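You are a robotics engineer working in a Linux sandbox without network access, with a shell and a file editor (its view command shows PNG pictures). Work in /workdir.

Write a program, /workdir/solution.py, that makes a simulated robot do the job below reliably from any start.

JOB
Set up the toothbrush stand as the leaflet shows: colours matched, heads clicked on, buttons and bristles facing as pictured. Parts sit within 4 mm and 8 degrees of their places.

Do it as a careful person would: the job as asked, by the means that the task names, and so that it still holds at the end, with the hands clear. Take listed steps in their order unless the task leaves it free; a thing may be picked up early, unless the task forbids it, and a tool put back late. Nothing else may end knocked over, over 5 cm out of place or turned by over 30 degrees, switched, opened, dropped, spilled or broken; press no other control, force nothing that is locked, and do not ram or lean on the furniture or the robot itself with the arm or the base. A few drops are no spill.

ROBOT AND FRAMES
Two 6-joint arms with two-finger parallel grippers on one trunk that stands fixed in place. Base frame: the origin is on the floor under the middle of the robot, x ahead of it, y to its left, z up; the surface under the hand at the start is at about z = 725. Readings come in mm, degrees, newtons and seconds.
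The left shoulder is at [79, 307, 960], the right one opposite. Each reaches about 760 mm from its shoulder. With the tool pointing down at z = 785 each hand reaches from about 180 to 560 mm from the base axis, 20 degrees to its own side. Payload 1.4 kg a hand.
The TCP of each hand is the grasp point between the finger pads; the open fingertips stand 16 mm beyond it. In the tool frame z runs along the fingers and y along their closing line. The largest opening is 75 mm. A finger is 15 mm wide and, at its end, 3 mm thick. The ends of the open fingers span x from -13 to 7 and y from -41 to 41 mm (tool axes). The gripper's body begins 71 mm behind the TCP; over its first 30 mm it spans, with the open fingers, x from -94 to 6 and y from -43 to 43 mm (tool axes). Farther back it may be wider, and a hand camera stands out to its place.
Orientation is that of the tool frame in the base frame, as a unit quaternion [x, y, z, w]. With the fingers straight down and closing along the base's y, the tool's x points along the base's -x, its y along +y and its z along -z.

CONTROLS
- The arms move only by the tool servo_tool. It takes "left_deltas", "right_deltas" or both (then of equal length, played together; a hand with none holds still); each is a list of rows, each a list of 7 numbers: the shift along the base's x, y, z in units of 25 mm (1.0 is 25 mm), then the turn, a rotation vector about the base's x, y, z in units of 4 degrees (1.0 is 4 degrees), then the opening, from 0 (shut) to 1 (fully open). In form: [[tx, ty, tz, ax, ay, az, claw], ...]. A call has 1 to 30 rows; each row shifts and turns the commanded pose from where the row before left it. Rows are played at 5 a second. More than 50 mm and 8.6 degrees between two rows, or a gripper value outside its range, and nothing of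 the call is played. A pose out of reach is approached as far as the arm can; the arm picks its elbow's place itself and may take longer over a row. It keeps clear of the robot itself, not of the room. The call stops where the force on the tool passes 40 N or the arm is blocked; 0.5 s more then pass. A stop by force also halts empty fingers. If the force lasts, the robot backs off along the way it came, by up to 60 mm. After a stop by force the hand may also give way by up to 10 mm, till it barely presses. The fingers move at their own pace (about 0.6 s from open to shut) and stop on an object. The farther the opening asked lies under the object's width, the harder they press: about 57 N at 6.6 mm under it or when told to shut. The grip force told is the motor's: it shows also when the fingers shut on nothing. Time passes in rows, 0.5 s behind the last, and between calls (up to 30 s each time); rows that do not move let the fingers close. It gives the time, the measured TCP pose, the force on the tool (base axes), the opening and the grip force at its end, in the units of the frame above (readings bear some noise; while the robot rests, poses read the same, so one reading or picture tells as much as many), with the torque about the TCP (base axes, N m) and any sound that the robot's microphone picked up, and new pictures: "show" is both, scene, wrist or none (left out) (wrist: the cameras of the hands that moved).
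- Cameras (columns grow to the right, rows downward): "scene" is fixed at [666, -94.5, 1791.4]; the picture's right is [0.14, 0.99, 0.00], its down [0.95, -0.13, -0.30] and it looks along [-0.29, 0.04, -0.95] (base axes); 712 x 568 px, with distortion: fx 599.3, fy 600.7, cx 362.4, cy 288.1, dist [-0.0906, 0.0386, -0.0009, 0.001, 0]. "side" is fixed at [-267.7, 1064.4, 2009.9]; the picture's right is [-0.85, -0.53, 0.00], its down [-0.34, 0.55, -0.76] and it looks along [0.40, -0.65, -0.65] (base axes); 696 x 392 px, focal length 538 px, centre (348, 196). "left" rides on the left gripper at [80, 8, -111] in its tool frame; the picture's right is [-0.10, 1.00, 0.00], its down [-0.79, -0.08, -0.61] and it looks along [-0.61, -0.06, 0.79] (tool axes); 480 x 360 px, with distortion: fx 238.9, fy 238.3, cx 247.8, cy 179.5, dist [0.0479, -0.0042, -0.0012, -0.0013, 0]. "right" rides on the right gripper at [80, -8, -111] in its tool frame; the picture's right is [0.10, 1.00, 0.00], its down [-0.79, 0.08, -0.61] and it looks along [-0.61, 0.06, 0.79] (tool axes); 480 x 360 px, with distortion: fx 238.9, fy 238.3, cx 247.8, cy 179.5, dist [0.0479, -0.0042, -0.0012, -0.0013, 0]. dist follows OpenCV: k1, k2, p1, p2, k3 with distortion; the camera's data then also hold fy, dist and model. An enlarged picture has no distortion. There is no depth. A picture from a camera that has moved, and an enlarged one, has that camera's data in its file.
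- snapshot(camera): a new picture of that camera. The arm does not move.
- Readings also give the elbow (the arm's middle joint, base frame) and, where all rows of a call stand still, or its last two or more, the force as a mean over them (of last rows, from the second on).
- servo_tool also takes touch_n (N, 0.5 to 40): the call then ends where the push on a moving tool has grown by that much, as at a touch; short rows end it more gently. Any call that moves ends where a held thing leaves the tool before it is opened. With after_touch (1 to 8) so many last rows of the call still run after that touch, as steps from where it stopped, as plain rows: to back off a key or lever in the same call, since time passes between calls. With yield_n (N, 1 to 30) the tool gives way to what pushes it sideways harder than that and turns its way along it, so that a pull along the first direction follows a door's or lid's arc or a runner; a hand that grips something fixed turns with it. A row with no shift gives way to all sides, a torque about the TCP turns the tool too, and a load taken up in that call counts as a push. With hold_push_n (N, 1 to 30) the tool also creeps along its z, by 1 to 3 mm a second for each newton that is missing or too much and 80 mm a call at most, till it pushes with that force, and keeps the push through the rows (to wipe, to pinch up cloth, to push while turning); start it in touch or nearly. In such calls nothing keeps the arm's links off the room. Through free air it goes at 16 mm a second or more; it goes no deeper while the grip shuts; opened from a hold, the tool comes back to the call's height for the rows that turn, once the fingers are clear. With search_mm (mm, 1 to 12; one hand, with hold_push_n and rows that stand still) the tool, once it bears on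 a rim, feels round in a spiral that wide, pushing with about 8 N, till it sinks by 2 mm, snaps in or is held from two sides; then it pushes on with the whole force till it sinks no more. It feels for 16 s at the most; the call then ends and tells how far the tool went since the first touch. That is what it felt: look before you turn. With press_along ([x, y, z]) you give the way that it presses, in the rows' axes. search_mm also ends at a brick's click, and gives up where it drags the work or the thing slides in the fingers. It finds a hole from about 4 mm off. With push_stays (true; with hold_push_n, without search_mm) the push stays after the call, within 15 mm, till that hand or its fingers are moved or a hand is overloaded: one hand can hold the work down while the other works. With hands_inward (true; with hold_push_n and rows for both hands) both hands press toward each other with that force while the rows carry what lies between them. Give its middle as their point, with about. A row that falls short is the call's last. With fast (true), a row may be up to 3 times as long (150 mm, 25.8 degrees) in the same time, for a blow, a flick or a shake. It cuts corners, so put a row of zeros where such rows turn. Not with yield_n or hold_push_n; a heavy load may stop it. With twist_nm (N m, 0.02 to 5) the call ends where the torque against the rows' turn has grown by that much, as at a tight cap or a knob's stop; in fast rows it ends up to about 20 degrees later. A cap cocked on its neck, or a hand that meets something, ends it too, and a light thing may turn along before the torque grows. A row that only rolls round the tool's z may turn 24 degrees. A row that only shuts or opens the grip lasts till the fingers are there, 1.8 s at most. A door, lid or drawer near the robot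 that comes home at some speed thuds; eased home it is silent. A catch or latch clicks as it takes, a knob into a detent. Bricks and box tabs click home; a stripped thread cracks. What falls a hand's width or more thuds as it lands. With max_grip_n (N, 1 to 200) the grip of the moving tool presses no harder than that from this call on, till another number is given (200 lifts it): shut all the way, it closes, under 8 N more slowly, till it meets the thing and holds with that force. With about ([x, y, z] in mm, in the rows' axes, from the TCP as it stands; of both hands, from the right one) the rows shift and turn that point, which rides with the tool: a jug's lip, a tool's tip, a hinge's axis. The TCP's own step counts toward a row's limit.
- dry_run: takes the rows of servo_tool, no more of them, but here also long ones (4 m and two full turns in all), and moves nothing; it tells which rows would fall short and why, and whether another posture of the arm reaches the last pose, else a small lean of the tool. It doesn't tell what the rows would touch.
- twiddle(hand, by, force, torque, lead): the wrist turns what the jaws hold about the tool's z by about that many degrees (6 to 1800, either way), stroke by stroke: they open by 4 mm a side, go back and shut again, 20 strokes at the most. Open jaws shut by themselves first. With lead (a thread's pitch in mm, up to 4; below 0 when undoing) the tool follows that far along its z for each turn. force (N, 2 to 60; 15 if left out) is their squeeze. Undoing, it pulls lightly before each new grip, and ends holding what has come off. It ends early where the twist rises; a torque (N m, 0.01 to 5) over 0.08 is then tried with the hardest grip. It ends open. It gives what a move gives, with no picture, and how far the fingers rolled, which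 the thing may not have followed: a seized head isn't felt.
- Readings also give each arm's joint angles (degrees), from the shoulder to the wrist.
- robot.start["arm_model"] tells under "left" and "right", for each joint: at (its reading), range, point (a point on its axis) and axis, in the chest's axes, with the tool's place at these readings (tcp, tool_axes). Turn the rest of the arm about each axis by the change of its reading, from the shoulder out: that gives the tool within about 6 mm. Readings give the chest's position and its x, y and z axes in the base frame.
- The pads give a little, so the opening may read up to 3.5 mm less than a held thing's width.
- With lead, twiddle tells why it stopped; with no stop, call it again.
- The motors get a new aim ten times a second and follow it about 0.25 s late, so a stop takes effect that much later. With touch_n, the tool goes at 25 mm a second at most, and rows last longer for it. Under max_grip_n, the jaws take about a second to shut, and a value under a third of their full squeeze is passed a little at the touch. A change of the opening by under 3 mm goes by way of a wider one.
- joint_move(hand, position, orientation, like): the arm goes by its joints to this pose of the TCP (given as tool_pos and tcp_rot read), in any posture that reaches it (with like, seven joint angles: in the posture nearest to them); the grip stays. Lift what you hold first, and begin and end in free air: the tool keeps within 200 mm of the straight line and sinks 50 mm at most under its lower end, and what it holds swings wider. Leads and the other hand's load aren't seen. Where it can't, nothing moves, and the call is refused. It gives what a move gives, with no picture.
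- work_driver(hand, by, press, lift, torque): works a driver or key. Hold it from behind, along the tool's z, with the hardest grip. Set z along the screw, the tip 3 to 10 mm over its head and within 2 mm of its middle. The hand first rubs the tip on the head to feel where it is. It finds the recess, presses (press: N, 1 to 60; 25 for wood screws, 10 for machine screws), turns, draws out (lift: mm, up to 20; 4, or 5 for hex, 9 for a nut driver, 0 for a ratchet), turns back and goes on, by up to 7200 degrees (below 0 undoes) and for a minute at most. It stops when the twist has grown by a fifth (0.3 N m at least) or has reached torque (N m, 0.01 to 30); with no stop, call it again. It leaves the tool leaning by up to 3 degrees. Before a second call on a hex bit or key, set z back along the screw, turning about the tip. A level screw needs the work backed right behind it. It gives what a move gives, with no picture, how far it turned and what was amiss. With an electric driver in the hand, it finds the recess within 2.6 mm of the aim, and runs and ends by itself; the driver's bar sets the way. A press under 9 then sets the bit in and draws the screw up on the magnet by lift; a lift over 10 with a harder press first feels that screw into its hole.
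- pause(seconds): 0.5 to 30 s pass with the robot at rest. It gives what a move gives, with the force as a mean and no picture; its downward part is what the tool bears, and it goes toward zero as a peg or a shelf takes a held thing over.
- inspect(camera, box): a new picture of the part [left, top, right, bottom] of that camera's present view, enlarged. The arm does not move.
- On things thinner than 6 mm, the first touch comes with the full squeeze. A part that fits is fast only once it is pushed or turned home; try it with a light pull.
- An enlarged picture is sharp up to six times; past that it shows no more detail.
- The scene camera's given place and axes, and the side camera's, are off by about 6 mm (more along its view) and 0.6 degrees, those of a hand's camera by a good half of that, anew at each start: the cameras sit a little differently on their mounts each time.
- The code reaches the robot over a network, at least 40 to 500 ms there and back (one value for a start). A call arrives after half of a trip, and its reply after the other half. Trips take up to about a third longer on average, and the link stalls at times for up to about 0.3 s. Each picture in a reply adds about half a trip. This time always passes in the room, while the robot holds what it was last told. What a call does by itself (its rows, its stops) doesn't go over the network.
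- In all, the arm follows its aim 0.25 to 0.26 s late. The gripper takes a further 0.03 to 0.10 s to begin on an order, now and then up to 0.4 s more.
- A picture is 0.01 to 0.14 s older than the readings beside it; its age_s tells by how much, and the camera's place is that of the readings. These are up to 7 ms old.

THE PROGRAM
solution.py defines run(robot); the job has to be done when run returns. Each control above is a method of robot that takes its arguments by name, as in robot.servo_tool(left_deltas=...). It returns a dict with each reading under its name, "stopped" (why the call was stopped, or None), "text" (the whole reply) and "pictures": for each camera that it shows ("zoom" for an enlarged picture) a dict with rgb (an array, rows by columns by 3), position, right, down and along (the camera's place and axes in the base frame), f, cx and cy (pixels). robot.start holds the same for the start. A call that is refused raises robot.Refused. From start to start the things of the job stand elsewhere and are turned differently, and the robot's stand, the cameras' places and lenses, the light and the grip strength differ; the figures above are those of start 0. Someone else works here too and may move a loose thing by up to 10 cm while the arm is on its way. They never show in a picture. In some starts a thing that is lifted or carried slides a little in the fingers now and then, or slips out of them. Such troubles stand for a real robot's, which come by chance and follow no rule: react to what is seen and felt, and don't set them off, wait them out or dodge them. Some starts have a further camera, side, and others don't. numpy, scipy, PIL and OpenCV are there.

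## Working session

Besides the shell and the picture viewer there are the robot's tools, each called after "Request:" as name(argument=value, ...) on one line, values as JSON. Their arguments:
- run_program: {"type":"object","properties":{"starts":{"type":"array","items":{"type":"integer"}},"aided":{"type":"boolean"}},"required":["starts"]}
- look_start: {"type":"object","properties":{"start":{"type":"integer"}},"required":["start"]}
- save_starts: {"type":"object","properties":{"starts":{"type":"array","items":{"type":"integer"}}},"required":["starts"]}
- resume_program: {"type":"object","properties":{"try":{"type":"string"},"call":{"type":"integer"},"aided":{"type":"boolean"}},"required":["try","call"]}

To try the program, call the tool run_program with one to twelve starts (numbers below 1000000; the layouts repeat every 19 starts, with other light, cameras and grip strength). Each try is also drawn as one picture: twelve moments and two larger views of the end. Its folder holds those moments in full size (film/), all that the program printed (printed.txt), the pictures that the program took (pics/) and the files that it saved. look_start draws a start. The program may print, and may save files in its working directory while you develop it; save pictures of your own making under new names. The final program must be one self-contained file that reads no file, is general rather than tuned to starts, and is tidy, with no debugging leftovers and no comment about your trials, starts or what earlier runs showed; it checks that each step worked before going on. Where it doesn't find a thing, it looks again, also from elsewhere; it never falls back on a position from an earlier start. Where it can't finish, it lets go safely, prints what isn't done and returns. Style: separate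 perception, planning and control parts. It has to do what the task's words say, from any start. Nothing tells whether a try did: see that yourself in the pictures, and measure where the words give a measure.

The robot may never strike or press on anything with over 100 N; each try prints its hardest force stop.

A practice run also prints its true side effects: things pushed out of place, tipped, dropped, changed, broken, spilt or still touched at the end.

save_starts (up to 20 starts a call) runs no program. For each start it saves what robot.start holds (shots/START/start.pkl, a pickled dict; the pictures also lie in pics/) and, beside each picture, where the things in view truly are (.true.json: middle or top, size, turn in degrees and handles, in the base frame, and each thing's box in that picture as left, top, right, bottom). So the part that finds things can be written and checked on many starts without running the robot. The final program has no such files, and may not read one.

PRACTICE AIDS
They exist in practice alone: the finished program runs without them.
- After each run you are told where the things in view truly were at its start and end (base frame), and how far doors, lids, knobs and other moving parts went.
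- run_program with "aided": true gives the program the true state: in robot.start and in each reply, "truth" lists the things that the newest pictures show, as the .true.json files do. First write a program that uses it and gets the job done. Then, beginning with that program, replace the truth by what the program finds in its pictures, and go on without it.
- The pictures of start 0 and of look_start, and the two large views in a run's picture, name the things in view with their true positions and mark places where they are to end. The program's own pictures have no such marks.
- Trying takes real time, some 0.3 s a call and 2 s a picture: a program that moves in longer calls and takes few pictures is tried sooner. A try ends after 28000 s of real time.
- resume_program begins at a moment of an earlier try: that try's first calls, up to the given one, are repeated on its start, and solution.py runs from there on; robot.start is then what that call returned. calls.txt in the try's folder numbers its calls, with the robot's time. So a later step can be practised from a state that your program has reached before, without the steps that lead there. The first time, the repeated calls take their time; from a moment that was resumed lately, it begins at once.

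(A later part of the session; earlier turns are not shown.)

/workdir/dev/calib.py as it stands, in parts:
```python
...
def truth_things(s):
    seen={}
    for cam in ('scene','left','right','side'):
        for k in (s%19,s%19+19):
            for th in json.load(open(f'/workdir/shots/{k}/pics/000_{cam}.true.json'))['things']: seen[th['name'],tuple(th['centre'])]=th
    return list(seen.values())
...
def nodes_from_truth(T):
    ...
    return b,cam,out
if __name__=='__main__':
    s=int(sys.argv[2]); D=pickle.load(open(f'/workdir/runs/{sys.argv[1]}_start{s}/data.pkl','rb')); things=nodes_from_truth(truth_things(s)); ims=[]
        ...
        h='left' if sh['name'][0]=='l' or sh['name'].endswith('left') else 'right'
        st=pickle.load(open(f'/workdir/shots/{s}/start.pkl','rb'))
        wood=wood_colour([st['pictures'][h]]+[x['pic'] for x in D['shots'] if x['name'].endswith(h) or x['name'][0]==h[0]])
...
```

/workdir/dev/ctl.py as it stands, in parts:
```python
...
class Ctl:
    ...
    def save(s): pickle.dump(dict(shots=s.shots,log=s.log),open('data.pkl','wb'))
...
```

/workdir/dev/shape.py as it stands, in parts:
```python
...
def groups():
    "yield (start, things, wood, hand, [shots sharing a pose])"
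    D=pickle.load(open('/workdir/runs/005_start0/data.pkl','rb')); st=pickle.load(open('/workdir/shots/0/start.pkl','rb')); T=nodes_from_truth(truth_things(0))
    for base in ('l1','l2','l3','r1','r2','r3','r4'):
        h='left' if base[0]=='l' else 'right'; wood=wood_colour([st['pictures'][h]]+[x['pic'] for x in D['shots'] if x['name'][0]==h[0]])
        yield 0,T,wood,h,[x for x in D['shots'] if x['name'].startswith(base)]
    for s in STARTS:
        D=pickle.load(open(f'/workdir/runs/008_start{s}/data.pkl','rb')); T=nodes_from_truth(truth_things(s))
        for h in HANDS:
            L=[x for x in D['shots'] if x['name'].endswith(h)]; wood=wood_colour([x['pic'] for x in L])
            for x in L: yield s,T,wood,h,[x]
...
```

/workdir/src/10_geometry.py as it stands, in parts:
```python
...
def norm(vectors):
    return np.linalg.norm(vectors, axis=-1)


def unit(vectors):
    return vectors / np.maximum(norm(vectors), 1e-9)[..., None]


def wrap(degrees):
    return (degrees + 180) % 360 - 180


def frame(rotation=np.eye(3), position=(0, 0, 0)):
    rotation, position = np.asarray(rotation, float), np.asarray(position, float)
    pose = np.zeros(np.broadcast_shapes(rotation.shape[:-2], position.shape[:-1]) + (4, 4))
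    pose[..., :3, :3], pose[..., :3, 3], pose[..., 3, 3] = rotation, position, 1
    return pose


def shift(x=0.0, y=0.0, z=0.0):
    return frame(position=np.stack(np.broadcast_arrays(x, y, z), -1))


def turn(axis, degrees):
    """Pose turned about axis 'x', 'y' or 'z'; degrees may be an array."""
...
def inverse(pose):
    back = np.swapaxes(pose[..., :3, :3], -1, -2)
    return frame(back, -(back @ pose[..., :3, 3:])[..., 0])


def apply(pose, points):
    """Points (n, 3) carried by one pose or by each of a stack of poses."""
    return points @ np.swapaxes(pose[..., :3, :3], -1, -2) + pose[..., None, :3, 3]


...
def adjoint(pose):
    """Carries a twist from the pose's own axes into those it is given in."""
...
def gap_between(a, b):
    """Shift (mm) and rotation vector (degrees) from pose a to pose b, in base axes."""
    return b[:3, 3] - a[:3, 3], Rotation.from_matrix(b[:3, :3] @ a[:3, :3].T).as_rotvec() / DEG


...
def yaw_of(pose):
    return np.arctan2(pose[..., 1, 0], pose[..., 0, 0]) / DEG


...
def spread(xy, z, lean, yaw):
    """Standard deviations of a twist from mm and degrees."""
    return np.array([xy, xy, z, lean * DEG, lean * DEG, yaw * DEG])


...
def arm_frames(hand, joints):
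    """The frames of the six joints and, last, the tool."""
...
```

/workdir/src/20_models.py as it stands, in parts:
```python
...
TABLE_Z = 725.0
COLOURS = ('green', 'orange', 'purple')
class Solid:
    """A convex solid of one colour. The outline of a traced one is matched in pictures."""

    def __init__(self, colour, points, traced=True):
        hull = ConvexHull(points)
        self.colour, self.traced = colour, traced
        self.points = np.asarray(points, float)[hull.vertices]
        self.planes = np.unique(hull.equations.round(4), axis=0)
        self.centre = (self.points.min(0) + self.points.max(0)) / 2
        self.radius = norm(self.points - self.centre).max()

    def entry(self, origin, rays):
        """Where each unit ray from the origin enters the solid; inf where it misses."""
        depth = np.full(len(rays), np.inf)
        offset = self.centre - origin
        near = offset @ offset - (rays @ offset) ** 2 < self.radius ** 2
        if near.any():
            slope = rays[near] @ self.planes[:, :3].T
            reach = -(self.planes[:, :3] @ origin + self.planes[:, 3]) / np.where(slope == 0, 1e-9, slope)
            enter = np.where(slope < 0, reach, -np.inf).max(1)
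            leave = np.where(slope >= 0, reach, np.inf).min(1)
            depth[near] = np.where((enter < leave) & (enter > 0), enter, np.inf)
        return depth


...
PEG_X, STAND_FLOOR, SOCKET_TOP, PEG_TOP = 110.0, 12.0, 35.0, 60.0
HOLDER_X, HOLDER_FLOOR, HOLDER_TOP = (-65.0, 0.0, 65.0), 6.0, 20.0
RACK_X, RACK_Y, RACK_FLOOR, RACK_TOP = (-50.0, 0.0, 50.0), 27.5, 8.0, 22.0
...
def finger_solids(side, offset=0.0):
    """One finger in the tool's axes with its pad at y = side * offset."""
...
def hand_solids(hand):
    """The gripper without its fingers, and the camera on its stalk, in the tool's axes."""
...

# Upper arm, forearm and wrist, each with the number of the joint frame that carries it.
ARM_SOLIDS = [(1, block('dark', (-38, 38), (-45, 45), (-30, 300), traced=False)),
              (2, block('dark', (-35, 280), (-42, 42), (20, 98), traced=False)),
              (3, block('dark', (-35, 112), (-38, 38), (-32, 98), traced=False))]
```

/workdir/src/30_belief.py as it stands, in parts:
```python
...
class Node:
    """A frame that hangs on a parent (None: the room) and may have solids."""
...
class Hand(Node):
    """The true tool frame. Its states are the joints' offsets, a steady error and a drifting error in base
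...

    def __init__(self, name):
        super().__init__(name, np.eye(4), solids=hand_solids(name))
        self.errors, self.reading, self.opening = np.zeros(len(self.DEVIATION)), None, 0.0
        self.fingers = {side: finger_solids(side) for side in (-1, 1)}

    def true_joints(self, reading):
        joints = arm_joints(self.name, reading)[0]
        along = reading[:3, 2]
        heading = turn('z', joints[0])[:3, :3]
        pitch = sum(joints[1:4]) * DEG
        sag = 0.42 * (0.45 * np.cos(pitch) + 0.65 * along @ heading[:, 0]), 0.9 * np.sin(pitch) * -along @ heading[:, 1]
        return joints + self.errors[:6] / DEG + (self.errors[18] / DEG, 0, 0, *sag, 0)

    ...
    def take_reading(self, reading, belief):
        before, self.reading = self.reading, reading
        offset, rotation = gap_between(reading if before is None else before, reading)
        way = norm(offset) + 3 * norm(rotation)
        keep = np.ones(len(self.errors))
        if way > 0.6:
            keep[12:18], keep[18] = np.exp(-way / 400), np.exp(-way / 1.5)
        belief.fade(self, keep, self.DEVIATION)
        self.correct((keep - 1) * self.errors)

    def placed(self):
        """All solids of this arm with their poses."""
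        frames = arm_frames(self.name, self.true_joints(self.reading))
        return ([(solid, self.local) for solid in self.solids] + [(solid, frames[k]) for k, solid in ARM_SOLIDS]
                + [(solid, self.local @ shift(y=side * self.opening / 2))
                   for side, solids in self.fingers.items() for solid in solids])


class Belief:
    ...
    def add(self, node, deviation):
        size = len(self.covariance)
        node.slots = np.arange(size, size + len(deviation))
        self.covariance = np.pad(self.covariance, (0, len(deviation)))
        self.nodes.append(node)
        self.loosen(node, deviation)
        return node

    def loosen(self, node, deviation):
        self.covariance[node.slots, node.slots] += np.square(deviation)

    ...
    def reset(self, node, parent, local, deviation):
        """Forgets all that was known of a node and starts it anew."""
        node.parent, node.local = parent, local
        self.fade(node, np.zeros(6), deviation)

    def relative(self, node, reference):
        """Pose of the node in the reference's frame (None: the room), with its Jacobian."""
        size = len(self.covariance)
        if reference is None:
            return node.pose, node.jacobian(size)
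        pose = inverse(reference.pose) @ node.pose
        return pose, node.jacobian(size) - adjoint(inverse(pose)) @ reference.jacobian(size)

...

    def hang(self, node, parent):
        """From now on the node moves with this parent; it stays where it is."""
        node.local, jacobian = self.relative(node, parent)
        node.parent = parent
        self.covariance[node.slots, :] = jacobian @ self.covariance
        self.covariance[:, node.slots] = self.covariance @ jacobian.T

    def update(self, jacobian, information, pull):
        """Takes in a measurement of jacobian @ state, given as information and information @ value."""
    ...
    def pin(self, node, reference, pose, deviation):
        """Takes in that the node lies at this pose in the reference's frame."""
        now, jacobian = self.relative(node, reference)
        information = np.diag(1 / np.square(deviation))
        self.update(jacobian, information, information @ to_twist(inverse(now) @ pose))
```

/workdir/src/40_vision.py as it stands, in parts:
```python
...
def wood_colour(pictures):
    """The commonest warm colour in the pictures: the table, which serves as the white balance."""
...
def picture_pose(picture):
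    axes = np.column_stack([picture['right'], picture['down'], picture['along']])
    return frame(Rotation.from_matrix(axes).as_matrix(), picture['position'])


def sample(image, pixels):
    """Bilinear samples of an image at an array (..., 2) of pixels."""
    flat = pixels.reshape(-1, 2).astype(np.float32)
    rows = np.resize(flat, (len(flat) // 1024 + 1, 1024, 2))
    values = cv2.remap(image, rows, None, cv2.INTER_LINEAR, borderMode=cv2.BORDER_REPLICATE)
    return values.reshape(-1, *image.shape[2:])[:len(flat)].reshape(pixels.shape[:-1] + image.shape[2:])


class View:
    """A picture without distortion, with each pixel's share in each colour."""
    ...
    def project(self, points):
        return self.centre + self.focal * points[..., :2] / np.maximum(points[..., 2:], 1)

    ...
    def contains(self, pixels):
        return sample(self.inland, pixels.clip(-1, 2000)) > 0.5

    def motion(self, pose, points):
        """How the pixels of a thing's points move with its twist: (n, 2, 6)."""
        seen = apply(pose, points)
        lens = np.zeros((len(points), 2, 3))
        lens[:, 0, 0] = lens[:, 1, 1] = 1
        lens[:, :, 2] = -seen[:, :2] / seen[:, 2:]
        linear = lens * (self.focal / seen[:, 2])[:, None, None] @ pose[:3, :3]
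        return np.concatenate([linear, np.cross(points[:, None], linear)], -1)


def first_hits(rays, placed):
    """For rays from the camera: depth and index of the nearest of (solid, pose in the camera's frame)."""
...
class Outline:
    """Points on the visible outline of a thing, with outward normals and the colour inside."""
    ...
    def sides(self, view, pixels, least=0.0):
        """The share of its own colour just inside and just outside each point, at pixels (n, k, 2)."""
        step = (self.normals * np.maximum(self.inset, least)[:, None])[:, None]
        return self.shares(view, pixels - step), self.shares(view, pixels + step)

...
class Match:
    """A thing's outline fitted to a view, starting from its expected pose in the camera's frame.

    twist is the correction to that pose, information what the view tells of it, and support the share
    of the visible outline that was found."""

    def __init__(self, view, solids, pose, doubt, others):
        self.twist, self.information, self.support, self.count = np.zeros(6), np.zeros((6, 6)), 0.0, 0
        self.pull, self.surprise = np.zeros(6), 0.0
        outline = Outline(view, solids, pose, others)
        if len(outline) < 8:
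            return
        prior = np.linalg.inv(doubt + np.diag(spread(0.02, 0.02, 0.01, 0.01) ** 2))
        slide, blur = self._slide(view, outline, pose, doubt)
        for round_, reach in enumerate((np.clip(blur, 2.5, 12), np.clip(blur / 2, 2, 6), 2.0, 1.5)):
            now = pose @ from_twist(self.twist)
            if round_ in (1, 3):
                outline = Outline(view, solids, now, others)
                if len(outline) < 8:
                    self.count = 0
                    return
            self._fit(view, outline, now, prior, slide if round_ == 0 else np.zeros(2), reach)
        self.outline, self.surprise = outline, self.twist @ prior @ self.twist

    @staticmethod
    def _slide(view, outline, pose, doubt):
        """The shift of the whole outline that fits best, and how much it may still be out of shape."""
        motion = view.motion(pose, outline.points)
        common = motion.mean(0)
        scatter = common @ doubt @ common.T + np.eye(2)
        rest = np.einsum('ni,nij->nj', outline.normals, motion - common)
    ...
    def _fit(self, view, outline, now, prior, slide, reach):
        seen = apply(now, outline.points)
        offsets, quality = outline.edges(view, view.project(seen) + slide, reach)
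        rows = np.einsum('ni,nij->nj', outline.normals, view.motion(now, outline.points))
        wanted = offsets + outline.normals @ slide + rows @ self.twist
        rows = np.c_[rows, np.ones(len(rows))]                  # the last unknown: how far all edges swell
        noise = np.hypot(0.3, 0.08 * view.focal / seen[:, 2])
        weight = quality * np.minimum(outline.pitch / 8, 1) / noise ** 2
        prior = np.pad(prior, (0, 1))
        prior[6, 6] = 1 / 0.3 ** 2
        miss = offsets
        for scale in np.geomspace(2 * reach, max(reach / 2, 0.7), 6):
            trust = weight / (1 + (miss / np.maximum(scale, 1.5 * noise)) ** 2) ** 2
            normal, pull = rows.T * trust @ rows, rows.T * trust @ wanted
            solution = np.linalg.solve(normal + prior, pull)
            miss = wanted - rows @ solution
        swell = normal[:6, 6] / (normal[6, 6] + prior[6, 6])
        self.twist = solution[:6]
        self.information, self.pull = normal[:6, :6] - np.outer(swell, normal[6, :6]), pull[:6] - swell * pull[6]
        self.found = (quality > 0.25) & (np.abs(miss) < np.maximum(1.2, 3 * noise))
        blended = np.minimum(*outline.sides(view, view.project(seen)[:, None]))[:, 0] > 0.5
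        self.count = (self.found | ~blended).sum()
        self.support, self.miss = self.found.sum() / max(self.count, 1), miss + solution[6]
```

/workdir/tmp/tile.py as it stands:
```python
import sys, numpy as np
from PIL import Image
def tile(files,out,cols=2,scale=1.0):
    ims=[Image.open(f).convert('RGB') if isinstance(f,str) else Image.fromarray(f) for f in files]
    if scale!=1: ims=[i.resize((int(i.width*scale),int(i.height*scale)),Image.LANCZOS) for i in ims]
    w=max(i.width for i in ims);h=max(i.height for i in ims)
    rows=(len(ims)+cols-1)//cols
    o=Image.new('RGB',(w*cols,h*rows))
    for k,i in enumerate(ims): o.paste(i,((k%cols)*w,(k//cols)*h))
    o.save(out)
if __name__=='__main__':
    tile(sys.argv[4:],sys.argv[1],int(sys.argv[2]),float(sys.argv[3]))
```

View /workdir/tmp/a.png

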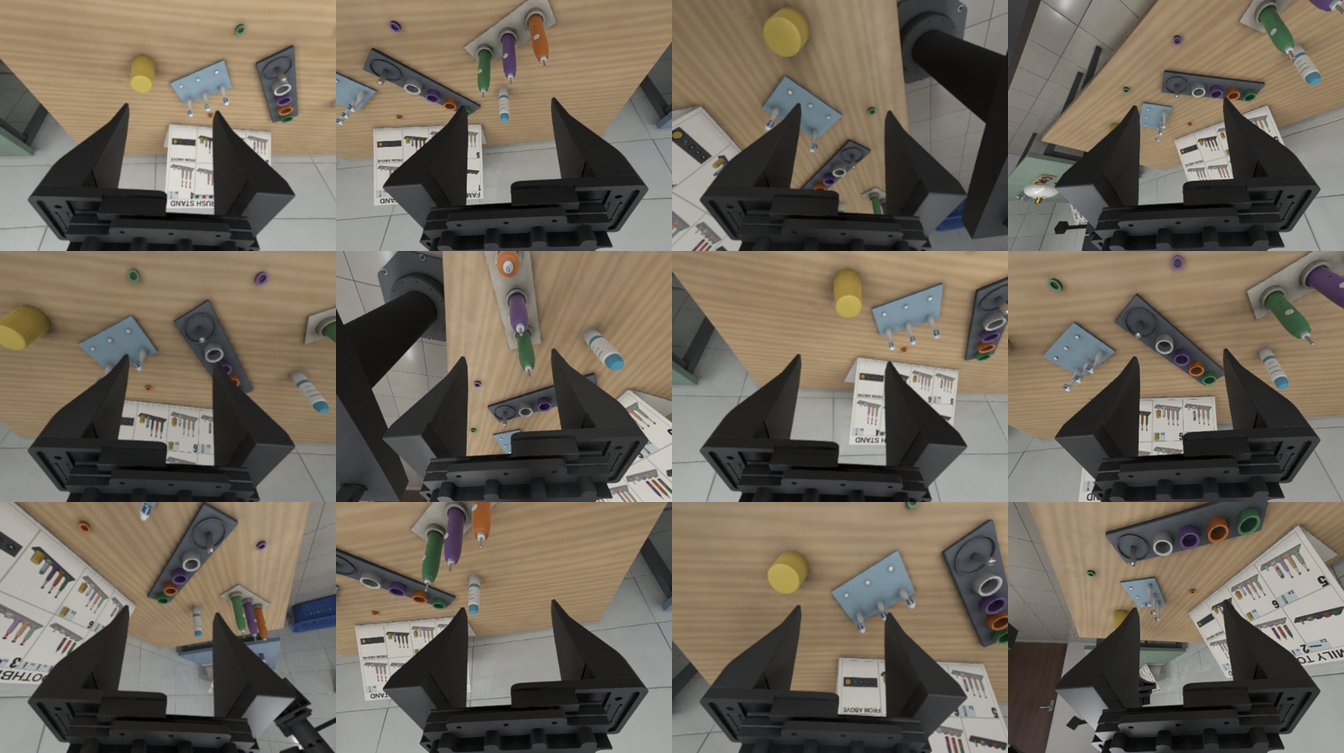

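```bash
cd /workdir && python3 - <<'E'
import re
p='src/30_belief.py'; s=open(p).read()
s=s.replace("""        sag = 0.42 * (0.45 * np.cos(pitch) + 0.65 * along @ heading[:, 0]), 0.9 * np.sin(pitch) * -along @ heading[:, 1]
""","""        sag = 0.8 * np.cos(pitch), -0.84 * np.sin(pitch) * along @ heading[:, 1]
""")
s=s.replace("""    def __init__(self, name):
        super().__init__(name, np.eye(4), solids=hand_solids(name))
        self.errors, self.reading, self.opening = np.zeros(len(self.DEVIATION)), None, 0.0
""","""    def __init__(self, name, reading):
        super().__init__(name, reading, solids=hand_solids(name))
        self.errors, self.reading, self.opening, self.held = np.zeros(len(self.DEVIATION)), reading, 0.0, None
""")
s=s.replace("""        before, self.reading = self.reading, reading
        offset, rotation = gap_between(reading if before is None else before, reading)
""","""        offset, rotation = gap_between(self.reading, reading)
        self.reading = reading
""")
s=s.replace("""    def placed(self):
        \"\"\"All solids of this arm with their poses.\"\"\"
        frames = arm_frames(self.name, self.true_joints(self.reading))
        return ([(solid, self.local) for solid in self.solids] + [(solid, frames[k]) for k, solid in ARM_SOLIDS]
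                + [(solid, self.local @ shift(y=side * self.opening / 2))
                   for side, solids in self.fingers.items() for solid in solids])
""","""    def fingers(self):
        return finger_solids(-1, self.opening / 2) + finger_solids(1, self.opening / 2)

    def placed(self):
        \"\"\"All solids of this arm with their poses.\"\"\"
        frames = arm_frames(self.name, self.true_joints(self.reading))
        return ([(solid, self.local) for solid in self.solids] + [(solid, frames[k]) for k, solid in ARM_SOLIDS]
                + [(solid, self.local @ shift(y=side * self.opening / 2))
                   for side, solids in FINGER_SOLIDS.items() for solid in solids])
""")
s=s.replace("""        self.fingers = {side: finger_solids(side) for side in (-1, 1)}
""","")
open(p,'w').write(s)
p='src/20_models.py'; s=open(p).read()
s=s.replace("""# Upper arm, forearm""","""FINGER_SOLIDS = {side: finger_solids(side) for side in (-1, 1)}
# Upper arm, forearm""")
open(p,'w').write(s)
p='src/40_vision.py'; s=open(p).read()
s=s.replace("""    def motion(self, pose, points):""","""    def silhouette(self, solid, pose):
        \"\"\"The outline of a solid as a convex polygon; None if it reaches behind the camera.\"\"\"
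        seen = apply(pose, solid.points)
        return cv2.convexHull(self.project(seen).astype(np.float32)) if seen[:, 2].min() > 10 else None

    def mask(self, placed):
        \"\"\"The pixels that these solids cover.\"\"\"
        image = np.zeros(self.rgb.shape[:2], np.uint8)
        for solid, pose in placed:
            if (polygon := self.silhouette(solid, pose)) is not None:
                cv2.fillConvexPoly(image, polygon.round().astype(np.int32), 1)
        return image

    def blobs(self, colour, hidden):
        \"\"\"Patches of one colour, as convex polygons.\"\"\"
        image = ((self.share[colour] > 0.5) & (hidden == 0) & (self.inland > 0)).astype(np.uint8)
        contours = cv2.findContours(image, cv2.RETR_EXTERNAL, cv2.CHAIN_APPROX_SIMPLE)[0]
        hulls = [cv2.convexHull(contour).astype(np.float32) for contour in contours if cv2.contourArea(contour) > 8]
        return sorted(hulls, key=cv2.contourArea)[::-1][:12]

    def motion(self, pose, points):""")
open(p,'w').write(s)
E
cat > src/50_scene.py <<'E'
# =====================================================================
# Perception, part 3: the scene. Known things are followed from picture to
# picture; unknown and missing ones are searched for by their colour.
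# =====================================================================

# For each kind of thing: its solids, the colour to search for, and the yaws that look different.
KINDS = {
    'stand': (stand_solids, 'slate', 360), 'rack': (rack_solids, 'sky', 180), 'holder': (holder_solids, 'white', 180),
    'beaker': (beaker_solids, 'yellow', 0), 'handle': (handle_solids, None, 0),
    'dispenser': (dispenser_solids, 'teal', 0), 'ring': (ring_solids, None, 0), 'head': (head_solids, 'white', 0),
    'leaflet': (leaflet_solids, None, 0),
}
FLOORS = {'stand': STAND_FLOOR, 'rack': RACK_FLOOR, 'holder': HOLDER_FLOOR}
PLAN_X, PLAN_Y = np.arange(100, 1000, 5.0), np.arange(-700, 700, 5.0)


class Thing(Node):
    def __init__(self, kind, label=None):
        solids, key, self.yaws = KINDS[kind]
        super().__init__(kind if label is None else f'{label} {kind}', np.eye(4),
                         solids=solids(label) if label in COLOURS else solids())
        self.kind, self.label, self.key = kind, label, key or label
        self.known, self.faced = False, kind not in ('handle', 'head')
        self.seen = self.missed = 0             # the last pictures that showed it, and that should have

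    @property
    def shape(self):
        """The solids to look for; the button or bristles are left out while the front is unknown."""
        return self.solids if self.faced else self.solids[:-1]

    @property
    def lost(self):
        return not self.known or self.missed > self.seen

    def placed(self):
        pose = self.pose
        return [(solid, pose) for solid in self.shape]


class Scene:
    def __init__(self, start):
        self.belief, self.hands, self.cameras, self.mounts = Belief(), {}, {}, {}
        for name in HANDS:
            self.hands[name] = self.belief.add(Hand(name, self._reading(start, name)), Hand.DEVIATION)
        for name, picture in start['pictures'].items():
            pose, hand = picture_pose(picture), self.hands.get(name)
            if hand:
                self.mounts[name] = pose = inverse(hand.reading) @ pose
            deviation = spread(2.2, 4.6, 0.3, 0.3) if hand else spread(5, 10, 0.6, 0.6)
            self.cameras[name] = self.belief.add(Node(name, pose, hand), deviation)
        labels = {'handle': COLOURS, 'ring': COLOURS, 'head': ('first', 'second', 'third')}
        things = [Thing(kind, label) for kind in KINDS for label in labels.get(kind, [None])]
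        self.things = {thing.name: self.belief.add(thing, np.zeros(6)) for thing in things}
        self.lenses, self.samples = dict(start['pictures']), {name: [] for name in self.cameras}
        self.wood, self.count = {}, 0
        self.plan = np.zeros((3, len(PLAN_X), len(PLAN_Y)), np.float32)
        self.read(start)

    @staticmethod
    def _reading(reply, name):
        return frame(Rotation.from_quat(reply[f'{name}_tcp_rot']).as_matrix(), reply[f'{name}_tool_pos'])

    def read(self, reply):
        for name, hand in self.hands.items():
            if f'{name}_tool_pos' in reply:
                hand.take_reading(self._reading(reply, name), self.belief)
                hand.opening = reply[f'{name}_width']

    def known(self, *kinds):
        return [thing for thing in self.things.values() if thing.known and (not kinds or thing.kind in kinds)]

    def see(self, name, picture, enlarged=False, search=True):
        """Takes in one picture of the named camera."""
        hand = self.hands.get(name)
        if hand:
            hand.take_reading(picture_pose(picture) @ inverse(self.mounts[name]), self.belief)
        if not enlarged and len(self.samples[name]) < 5:
            self.samples[name].append(picture)
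            self.wood[name] = wood_colour(self.samples[name])
        if self.wood.get(name) is None:
            return None
        self.count += 1
        view = View(picture, self.cameras[name], self.wood[name])
        if hand and hand.held is None and not enlarged:
            self._see_fingers(view, hand)
        for thing in self._in_view(view):
            self._follow(view, thing)
        for thing in self.things.values():
            if search and thing.lost and thing.parent is None and thing.kind != 'leaflet':
                self._search(view, thing)
            if not thing.faced and thing.seen == self.count:
                self._find_front(view, thing)
        if not enlarged and not self.things['leaflet'].known:
            self._map(view)
        return view

    # ----- following known things -----

    def _others(self, view, *but):
        """All solids except those of the given nodes, with their poses in the camera's frame."""
        back = inverse(view.camera.pose)
        placed = [item for node in (*self.hands.values(), *self.known()) if node not in but for item in node.placed()]
        return [(solid, back @ pose) for solid, pose in placed]

    def _in_view(self, view):
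        """The known things in the picture, the clearest first."""
        back, weights = inverse(view.camera.pose), {}
        for thing in self.known():
            outline = Outline(view, thing.shape, back @ thing.pose, [])
            if len(outline):
                outline = Outline(view, thing.shape, back @ thing.pose, self._others(view, thing))
                weights[thing] = len(outline) * (0.3 if thing.kind in ('head', 'ring', 'holder') else 1)
        return sorted((thing for thing in weights if weights[thing]), key=weights.get, reverse=True)

    def _see_fingers(self, view, hand):
        pose, jacobian = self.belief.relative(hand, view.camera)
        doubt = self.belief.doubt(hand, view.camera)
        match = Match(view, hand.fingers(), pose, doubt + np.diag(spread(0.3, 0.3, 0.1, 0.1) ** 2), [])
        if match.count > 20 and match.support > 0.7 and match.surprise < 25:
            self.belief.update(jacobian, *match.blurred(spread(0.4, 0.4, 0.5, 0.5)))

    def _follow(self, view, thing):
        pose, jacobian = self.belief.relative(thing, view.camera)
        doubt, others = self.belief.doubt(thing, view.camera), self._others(view, thing)
        match = Match(view, thing.shape, pose, doubt, others)
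        if match.count < 12:
            return
        if match.support < 0.8 or match.surprise > 25:
            slack = self._slack(thing)
            wider = Match(view, thing.shape, pose, doubt + np.diag(slack ** 2), others)
            if (wider.count >= 30 and wider.support > 0.75 and wider.surprise < 25
                    and (wider.support > match.support + 0.15 or match.surprise > 25)):
                self.belief.loosen(thing, slack)
                match = wider
        if match.surprise < 25 and match.support > (0.6 if match.certain else 0.75):
            self.belief.update(jacobian, *match.blurred(spread(0.15, 0.15, 0.08, 0.08)))
            if match.count >= 20:
                thing.seen = self.count
        elif match.count >= 20 and match.filled < 0.3:
            thing.missed = self.count

    @staticmethod
    def _slack(thing):
        """How far a thing may have been nudged, or have slid in the fingers, unnoticed."""
        if isinstance(thing.parent, Hand):
            return spread(3, 5, 5, 3)
        return spread(6, 0.3, 0.3, 4) if thing.parent is None else spread(1, 2, 2, 8)

    def _find_front(self, view, thing):
        """Turns the thing so that its button or bristles lie where the picture shows them."""
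        mark, yaws = thing.solids[-1], np.arange(0, 360, 5)
        colour = 'white' if thing.kind == 'handle' else 'blue'
        poses = inverse(view.camera.pose) @ thing.pose @ turn('z', yaws)
        spots = apply(poses, np.array([[0, mark.points[:, 1].min() + 1, mark.centre[2]]]))[:, 0]
        rays, pixels = unit(spots), view.project(spots)
        size = view.focal * 10 / spots[:, 2] * (rays * poses[:, :3, 1]).sum(1)
        hidden = first_hits(rays, self._others(view, thing))[0] < norm(spots)
        evidence = sample(view.share[colour], pixels) * ((size > 3) & view.contains(pixels) & ~hidden)
        if (evidence > 0.6).sum() >= 3:
            mean = np.sum(evidence ** 4 * np.exp(1j * yaws * DEG))
            if abs(mean) > 0.9 * np.sum(evidence ** 4):
                self.belief.hang(thing, thing.parent, turn('z', np.angle(mean) / DEG))
                self.belief.loosen(thing, spread(0, 0, 0, 10))
                thing.faced = True

    # ----- searching -----

    def floor_at(self, point, thing):
        """The height of what a thing at this point stands on."""
        for plate_ in self.known(*FLOORS):
            local = apply(inverse(plate_.pose), np.array([point]))[0]
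            if thing.kind not in FLOORS and (np.abs(local[:2]) < plate_.solids[0].points[:, :2].max(0)).all():
                return TABLE_Z + FLOORS[plate_.kind]
        return TABLE_Z

    def _guesses(self, view, thing, blob):
        """Poses in which a solid of the thing's key colour would cover the blob, with the overlap."""
        camera, area = view.camera.pose, cv2.contourArea(blob)
        moments = cv2.moments(blob)
        ray = camera[:3, :3] @ view.rays(np.array([moments['m10'], moments['m01']]) / moments['m00'])
        attitudes = turn('z', np.arange(0, max(thing.yaws, 1), 6))
        back, guesses = inverse(camera), []
        for solid in [solid for solid in thing.shape if solid.colour == thing.key and solid.traced]:
            poses, overlaps = [], []
            for attitude in attitudes if ray[2] < -0.1 else []:
                centre, floor = apply(attitude, solid.centre[None])[0], TABLE_Z
                for _ in range(2):
                    point = camera[:3, 3] + ray * (floor + centre[2] - camera[2, 3]) / ray[2]
                    floor = self.floor_at(point, thing)
                poses.append(shift(*(point - centre)) @ attitude)
                polygon = view.silhouette(solid, back @ poses[-1])
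                shared = 0 if polygon is None else cv2.intersectConvexConvex(polygon, blob)[0]
                overlaps.append(shared and shared / (cv2.contourArea(polygon) + area - shared))
                if not poses[1:] and (polygon is None or not 0.15 < area / cv2.contourArea(polygon) < 3):
                    break
            peaks = ndimage.maximum_filter1d(overlaps or [0], 9, mode='wrap')
            guesses += [(overlap, pose) for overlap, peak, pose in zip(overlaps, peaks, poses) if overlap == peak > 0.3]
        return guesses

    def _plausible(self, view, thing, pose):
        """Whether a thing can be there: on the table, and not inside another one."""
        if not (PLAN_X[0] < pose[0, 3] < PLAN_X[-1] and PLAN_Y[0] < pose[1, 3] < PLAN_Y[-1]):
            return False
        middle = apply(pose, thing.solids[0].centre[None])
        for other in self.known():
            local = apply(inverse(other.pose), middle)[0]
            if other is not thing and other.kind != 'holder' and not other.lost and any(
                    (solid.planes[:, :3] @ local + solid.planes[:, 3]).max() < 0 for solid in other.solids):
                return False
        angles = np.linspace(0, 2 * np.pi, 16, endpoint=False)
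        size = np.abs(thing.solids[0].points[:, :2]).max(0) + (30 if thing.kind == 'handle' else 10)
        around = np.c_[np.c_[np.cos(angles), np.sin(angles)] * size * 1.3, np.zeros(16)]
        pixels = view.project(apply(inverse(view.camera.pose) @ pose, around))
        return sample(view.share['wood'] + view.share['sky'], pixels).mean() > 0.3

    def _search(self, view, thing):
        if thing.kind == 'head' and not thing.seen:
            return
        others, back = self._others(view, thing), inverse(view.camera.pose)
        fingers = [(solid, pose) for solid, pose in others if solid.colour == 'dark' and solid.radius < 75]
        hidden = cv2.dilate(view.mask(fingers if view.camera.parent else []), np.ones((7, 7), np.uint8))
        guesses = [guess for blob in view.blobs(thing.key, hidden) for guess in self._guesses(view, thing, blob)]
        guesses = [guess for guess in guesses if self._plausible(view, thing, guess[1])]
        deviation = spread(14, 3 if thing.kind == 'handle' else 0.2, 0.1, 6)
        best, score = None, 0
        for _, pose in sorted(guesses, key=lambda guess: -guess[0])[:4]:
            carried = adjoint(inverse(back @ pose))
            doubt = carried @ self.belief.doubt(view.camera, None) @ carried.T
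            match = Match(view, thing.shape, back @ pose, doubt + np.diag(deviation ** 2), others)
            if match.count >= (14 if thing.kind == 'ring' else 50) and match.support > 0.78 and match.filled > 0.6:
                if match.support * match.count ** 0.25 > score:
                    best, score = (pose, match), match.support * match.count ** 0.25
        if best:
            pose, match = best
            self.belief.reset(thing, None, pose, deviation)
            self.belief.update(self.belief.relative(thing, view.camera)[1], match.information, match.pull)
            self._found(view, thing)

    def _found(self, view, thing):
        thing.known, thing.seen, thing.faced = True, self.count, thing.kind not in ('handle', 'head')
        if thing.kind == 'rack':
            self._find_heads(view, thing)

    def _find_heads(self, view, rack):
        """Turns the rack so that its heads stand where the picture shows them."""
        heads = [thing for thing in self.things.values() if thing.kind == 'head']
        places = [shift(x, RACK_Y, RACK_FLOOR) for x in RACK_X]
        axis = np.vstack([apply(place, np.array([(0, 0, z) for z in range(25, 70, 5)])) for place in places])
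        pixels = view.project(apply(inverse(view.camera.pose) @ rack.pose @ turn('z', [0, 180]), axis))
        shown = sample(view.share['bristle'], pixels).mean(1)
        if abs(shown[0] - shown[1]) < 0.25 and any(head.parent is rack or not head.seen for head in heads):
            rack.known = False
            return
        self.belief.hang(rack, None, turn('z', 180 * shown.argmax()))
        for head, place in zip(heads, places):
            if not head.seen:
                self.belief.reset(head, rack, place, spread(0.4, 0.3, 0.6, 6))
                head.known, head.faced, head.seen = True, True, self.count

    def settle(self, thing):
        """Takes in that a thing stands upright on what lies under it."""
        pose = thing.pose
        upright = shift(*pose[:2, 3], self.floor_at(pose[:3, 3], thing)) @ turn('z', yaw_of(pose))
        self.belief.pin(thing, None, upright, spread(1e3, 0.2, 0.2, 1e3))

    # ----- the table and the leaflet -----

    def _map(self, view):
        """Adds the picture to a plan of the table's plane: how often seen, as wood and as white."""
        points = np.stack(np.broadcast_arrays(PLAN_X[:, None], PLAN_Y, TABLE_Z), -1)
        seen = apply(inverse(view.camera.pose), points)
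        pixels = view.project(seen).clip(-1, 2000)
        hidden = cv2.dilate(view.mask(self._others(view)), np.ones((5, 5), np.uint8))
        doubt = self.belief.doubt(view.camera, None)
        blur = np.trace(doubt[:3, :3]) + np.trace(doubt[3:5, 3:5]) * (norm(seen) ** 2 / (view.camera.pose[2, 3] - TABLE_Z)) ** 2
        weight = (seen[..., 2] > 50) * view.contains(pixels) * (sample(hidden, pixels) == 0) * 100 / (100 + blur)
        self.plan += weight * np.stack([np.ones_like(weight), *(sample(view.share[c], pixels) for c in ('wood', 'white'))])

    def find_leaflet(self):
        """The leaflet's lower edge has white behind it, and wood before it and at both ends."""
        wood, white = self.plan[1:] / (self.plan[0] + 0.05)
        grid = np.stack(np.broadcast_arrays(np.arange(-55, 56)[:, None] * 5.0, np.arange(-55, 56) * 5.0, 0.0), -1)
        best = 0
        for yaw in range(0, 360, 3):
            x, y = np.moveaxis(apply(turn('z', -yaw), grid)[..., :2], -1, 0)
            behind, before = (np.abs(x) < 205) & (0 < y) & (y < 50), (np.abs(x) < 205) & (-30 < y) & (y < 0)
            ends = (np.abs(np.abs(x) - 230) < 15) & (-10 < y) & (y < 25)
            score = sum(cv2.filter2D(image, -1, (part / part.sum()).astype(np.float32), borderType=cv2.BORDER_CONSTANT)
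                        for image, part in ((white - wood, behind), (wood - white, before), (wood - white, ends)))
            if score.max() > best:
                best, (i, j) = score.max(), np.unravel_index(score.argmax(), score.shape)
                pose = shift(PLAN_X[i], PLAN_Y[j], TABLE_Z) @ turn('z', yaw)
        if best > 1.4:
            self.belief.reset(self.things['leaflet'], None, pose, np.zeros(6))
            self.things['leaflet'].known = True
        return best


E
python3 - <<'E'
p='/workdir/src/30_belief.py'; s=open(p).read()
s=s.replace('''    def hang(self, node, parent):
        """From now on the node moves with this parent; it stays where it is."""
        node.local, jacobian = self.relative(node, parent)
        node.parent = parent
''','''    def hang(self, node, parent, change=np.eye(4)):
        """From now on the node moves with this parent; it stays where it is, but for a change in its own axes."""
        local, jacobian = self.relative(node, parent)
        node.parent, node.local, jacobian = parent, local @ change, adjoint(inverse(change)) @ jacobian
''')
open(p,'w').write(s)
p='/workdir/src/40_vision.py'; s=open(p).read()
s=s.replace('''    twist is the correction to that pose, information what the view tells of it, and support the share
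    of the visible outline that was found."""''','''    twist is the correction to that pose, information what the view tells of it, support the share of the
    visible outline that was found, and filled the share that has the thing's colour inside."""''')
s=s.replace('''        self.pull, self.surprise = np.zeros(6), 0.0
''','''        self.pull, self.surprise, self.filled = np.zeros(6), 0.0, 0.0
''')
s=s.replace('''        self.outline, self.surprise = outline, self.twist @ prior @ self.twist
''','''        self.outline, self.surprise = outline, self.twist @ prior @ self.twist
        self.certain = self.count >= 60 or (blur < 2 and norm(slide) < 4)

    def blurred(self, deviation):
        """Information and pull with the model's own error taken into account."""
        share = np.linalg.inv(np.eye(6) + self.information * deviation ** 2)
        return share @ self.information, share @ self.pull
''')
s=s.replace('''        blended = np.minimum(*outline.sides(view, view.project(seen)[:, None]))[:, 0] > 0.5
        self.count = (self.found | ~blended).sum()
''','''        inside, outside = outline.sides(view, view.project(seen)[:, None])
        self.count = (self.found | (np.minimum(inside, outside)[:, 0] < 0.5)).sum()
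        self.filled = inside.mean()
''')
open(p,'w').write(s)
E
cat > dev/offline.py <<'E'
from load import *
from calib import truth_things,nodes_from_truth
import time
def errors(sc,s):
    T=nodes_from_truth(truth_things(s)); out=[]
    for t in sc.things.values():
        if t.kind=='leaflet': continue
        if not t.known: out.append(t.name+' ???'); continue
        c=[n for n in T if n.name.split()[0]==t.kind and (t.kind!='handle' or n.name.endswith(t.label))]
        n=min(c,key=lambda n:norm(n.pose[:3,3]-t.pose[:3,3])); d=t.pose[:3,3]-n.pose[:3,3]
        y=wrap(yaw_of(t.pose)-yaw_of(n.pose)) if t.kind in('stand','rack','handle','head') else 0
        out.append(f"{t.name[:2] if t.label else ''}{t.kind[:4]} {d[0]:.0f},{d[1]:.0f},{d[2]:.0f}"+(f" y{y:.0f}" if abs(y)>1.5 else '')+('' if t.faced else ' unfaced')+(' LOST' if t.lost else ''))
    return ' | '.join(out)
if __name__=='__main__':
  for s in map(int,sys.argv[1].split(',')):
    D=pickle.load(open(f'/workdir/runs/008_start{s}/data.pkl','rb')); st=pickle.load(open(f'/workdir/shots/{s}/start.pkl','rb'))
    sc=Scene(st); t0=time.time(); log=[]
    def see(n,p):
        k={t.name:(t.known,t.pose[:3,3].copy()) for t in sc.things.values()}; sc.see(n,p)
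        log.append(n[:2]+':'+','.join(t.name.replace(' ','')[:8]+('!' if k[t.name][0] else '') for t in sc.known() if (not k[t.name][0] or norm(k[t.name][1]-t.pose[:3,3])>25) and t.kind!='head'))
    for n in ('scene','left','right'): see(n,st['pictures'][n])
    for sh in D['shots'][:int(sys.argv[2])]:
        sc.read(sh['read']); see(sh['name'].split('_')[1],sh['pic'])
    for t in sc.known('handle'): sc.settle(t)
    t1=time.time(); b=sc.find_leaflet(); L=sc.things['leaflet'].pose
    print(s,f'{t1-t0:.1f}s {time.time()-t1:.1f}s',' '.join(log)); print('   ',errors(sc,s)); print('    leaflet',round(b,2),L[:2,3],yaw_of(L).round())
    w,wh=sc.plan[1:]/(sc.plan[0]+.05); im=(np.stack([w+wh,w*.6+wh,wh],-1).clip(0,1)*255).astype('u1').copy()
    q=apply(L,np.array([[-210.,0,0],[210,0,0]])); cv2.line(im,*[(int((p[1]+700)/5),int((p[0]-100)/5)) for p in q],(255,0,0),1)
    Image.fromarray(im[::-1,::-1]).save(f'/workdir/tmp/plan{s}.png')
E
cd dev && (python3 offline.py 0,1,2,3,4,5 10 > ../tmp/o1.txt 2>&1 & python3 offline.py 6,7,8,9,13,14 10 > ../tmp/o2.txt 2>&1; wait; cat ../tmp/o1.txt ../tmp/o2.txt)
```

```text
0 11.5s 2.0s sc:stand,rack,holder,beaker,greenrin,purpleri le:orangeha,purpleha,dispense ri:orangeri sc: ri: le:greenhan ri: le: ri: le: ri: le: sc:
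    stan -15,-5,-0 | rack -12,-4,0 | hold -21,-3,1 | beak -17,-1,-0 | grhand -20,-3,0 | orhand -21,-2,0 y2 | puhand -20,-3,0 y3 | disp -19,-1,-0 | grring -11,-4,-0 | orring -12,-6,-0 | puring -10,-1,-0 | fihead -12,-3,0 | sehead -12,-4,0 y2 | thhead -9,-4,-1 y8
    leaflet 2.58 [680. -50.] -96.0
1 9.9s 2.0s sc:stand,rack,holder,beaker,orangeha,purpleha,dispense,greenrin,orangeri le:greenhan ri: sc: ri:purpleri le: ri: le: ri: le: ri: le: sc:
    stan -17,-7,-0 | rack -14,-10,1 | hold -23,-9,1 | beak -14,-12,-0 | grhand -22,-10,-0 y-3 | orhand -24,-8,1 y126 unfaced | puhand -23,-9,-0 y2 | disp -21,-6,-0 | grring -15,-9,-1 | orring -13,-6,-0 | puring -14,-7,-0 | fihead -14,-9,-0 y3 | sehead -13,-10,-0 y11 | thhead -12,-10,-0 y4
    leaflet 2.49 [655. -10.] -87.0
2 9.2s 2.3s sc:stand,rack,holder,beaker,dispense,greenrin,orangeri,purpleri le:greenhan,orangeha,purpleha ri: sc: ri: le: ri: le: ri: le: ri: le: sc:
    stan 7,4,-0 | rack 7,3,1 | hold 6,3,1 | beak 7,4,-0 | grhand 6,3,0 y-6 | orhand 6,3,-0 y118 unfaced | puhand 6,3,0 y4 | disp 7,4,0 | grring 7,3,-1 | orring 10,3,-0 | puring 8,3,-0 | fihead 7,3,1 | sehead 9,3,-0 | thhead 8,3,1
    leaflet 2.59 [660. -45.] -90.0
3 11.6s 2.2s sc:stand,rack,holder,orangeha,purpleha,dispense,greenrin,orangeri le:greenhan,purpleri ri:beaker sc: ri: le: ri: le: ri: le: ri: le: sc:
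    stan 11,-8,-0 | rack 13,-11,1 | hold 9,-10,1 | beak 15,-10,0 | grhand 10,-9,0 y74 unfaced | orhand 9,-9,-0 y-3 | puhand 9,-9,0 | disp 9,-8,-0 | grring 11,-10,-1 | orring 11,-10,-0 | puring 13,-9,-0 | fihead 13,-11,0 y2 | sehead 14,-11,0 | thhead 13,-10,0 y3
    leaflet 2.59 [690.  45.] -87.0
4 11.1s 2.1s sc:rack,beaker,greenhan,dispense,greenrin,orangeri,purpleri le:stand,holder,orangeha,purpleha ri: sc: ri: le:greenhan! ri: le: ri: le: ri: le: sc:
    stan -3,5,-0 | rack -3,5,1 | hold -4,5,1 | beak -3,5,0 | grhand -4,5,0 | orhand -4,5,-0 | puhand -3,5,0 | disp -4,5,0 | grring -3,4,-0 | orring -4,4,-0 | puring -3,5,-0 | fihead -4,6,1 y4 | sehead -2,5,1 | thhead -2,5,1 y2
    leaflet 2.6 [740. -70.] -96.0
5 11.4s 1.9s sc:rack,orangeha,greenrin,orangeri,purpleri le:holder,greenhan ri:dispense sc: ri:stand,beaker le:purpleha ri: le: ri: le: ri: le: sc:
    stan -7,-0,-0 | rack -6,-2,0 | hold -9,-1,0 | beak -8,-1,-0 | grhand -9,-1,-0 | orhand -10,-1,-0 y2 | puhand -10,-1,-0 | disp -9,-2,0 | grring -5,-3,-0 | orring -6,-1,0 | puring -4,-2,-0 | fihead -5,-2,1 | sehead -6,-2,1 | thhead -5,-2,1
    leaflet 2.72 [745. -15.] -96.0
6 10.4s 2.1s sc:stand,rack,holder,beaker,orangeha,dispense,greenrin,orangeri,purpleri le:greenhan,purpleha ri: sc: ri: le: ri: le: ri: le: ri: le: sc:
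    stan -3,4,1 | rack -2,-2,2 | hold -4,6,1 | beak 0,-3,0 | grhand -4,5,0 | orhand -4,5,0 y2 | puhand -4,6,0 y3 | disp -3,5,-0 | grring -0,-2,-0 | orring -2,3,-1 | puring -3,-4,-0 | fihead -2,-2,1 y-8 | sehead -2,-2,1 y4 | thhead -2,-1,1
    leaflet 2.57 [585.  15.] -84.0
7 10.1s 2.4s sc:rack,holder,beaker,greenhan,orangeha,purpleha,dispense,greenrin,orangeri,purpleri le:stand ri: sc: ri: le: ri: le: ri: le: ri: le: sc:
    stan 5,-8,-1 | rack 6,-9,1 | hold 3,-7,1 | beak 6,-8,-0 | grhand 4,-8,-0 | orhand 3,-8,-0 y-3 | puhand 3,-7,-0 | disp 3,-7,-0 | grring 7,-8,-0 | orring 6,-10,-0 | puring 7,-10,0 | fihead 6,-8,0 | sehead 6,-9,1 y-2 | thhead 7,-9,1
    leaflet 2.57 [775. -70.] -93.0
8 11.0s 2.0s sc:stand,rack,holder,beaker,greenrin,orangeri,purpleri le:greenhan ri:dispense sc: ri: le:orangeha,purpleha ri: le: ri: le: ri: le: sc:
    stan -5,5,-0 | rack -5,4,1 | hold -5,5,2 | beak -6,4,-0 | grhand -5,5,0 y2 | orhand -5,5,-0 y2 | puhand -5,6,0 | disp -5,5,-0 | grring -5,5,-1 | orring -5,4,-0 | puring -5,4,-1 | fihead -5,5,1 y-2 | sehead -5,5,1 | thhead -5,5,1
    leaflet 2.59 [775.  10.] -90.0
9 11.0s 2.4s sc:stand,rack,holder,beaker,dispense,greenrin,orangeri,purpleri le:greenhan,purpleha ri: sc: ri: le:orangeha ri: le: ri: le: ri: le: sc:
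    stan 7,14,-0 | rack 9,13,1 | hold 8,14,1 | beak 7,13,-1 | grhand 8,14,0 | orhand 7,14,-0 | puhand 8,13,-0 | disp 7,14,0 | grring 8,12,-1 | orring 9,13,-0 | puring 7,12,-0 | fihead 8,12,1 | sehead 9,13,3 y2 | thhead 10,13,3 y8
    leaflet 2.62 [830.  40.] -90.0
13 12.8s 2.2s sc:rack,beaker,greenhan,orangeha,purpleha,greenrin,orangeri le:stand,holder,dispense,purpleri ri: sc: ri: le: ri: le: ri: le: ri: le: sc:
    stan -2,-12,0 | rack -3,-13,1 | hold -3,-12,-0 | beak -1,-12,-1 | grhand -4,-13,1 | orhand -4,-14,0 | puhand -5,-13,0 y-8 | disp -2,-12,-1 | grring -3,-11,-1 | orring -1,-13,-0 | puring -4,-13,-0 | fihead -2,-13,1 y-7 | sehead -2,-13,1 y-6 | thhead -2,-13,0 y-6
    leaflet 2.52 [720. 145.] -90.0
14 9.6s 2.1s sc:holder le:stand,rack,orangeha ri:greenrin sc: ri:beaker,purpleri le:greenhan,purpleha,dispense ri: le: ri: le: ri: le:orangeri sc:
    stan -1,5,-0 | rack -0,4,0 | hold -3,5,0 | beak -1,5,-0 | grhand -3,5,0 | orhand -3,6,-0 | puhand -3,5,-0 | disp -3,6,-0 | grring -1,4,-0 | orring 0,6,-0 | puring 1,4,-0 | fihead -0,4,1 y5 | sehead -1,5,2 y5 | thhead 0,4,1
    leaflet 2.68 [825. -55.] -93.0
```

```bash
cd /workdir && python3 tmp/tile.py tmp/a.png 4 1.2 tmp/plan{0,1,2,3,4,5,6,7,8,9,13,14}.png
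```

```text
(no output)
```

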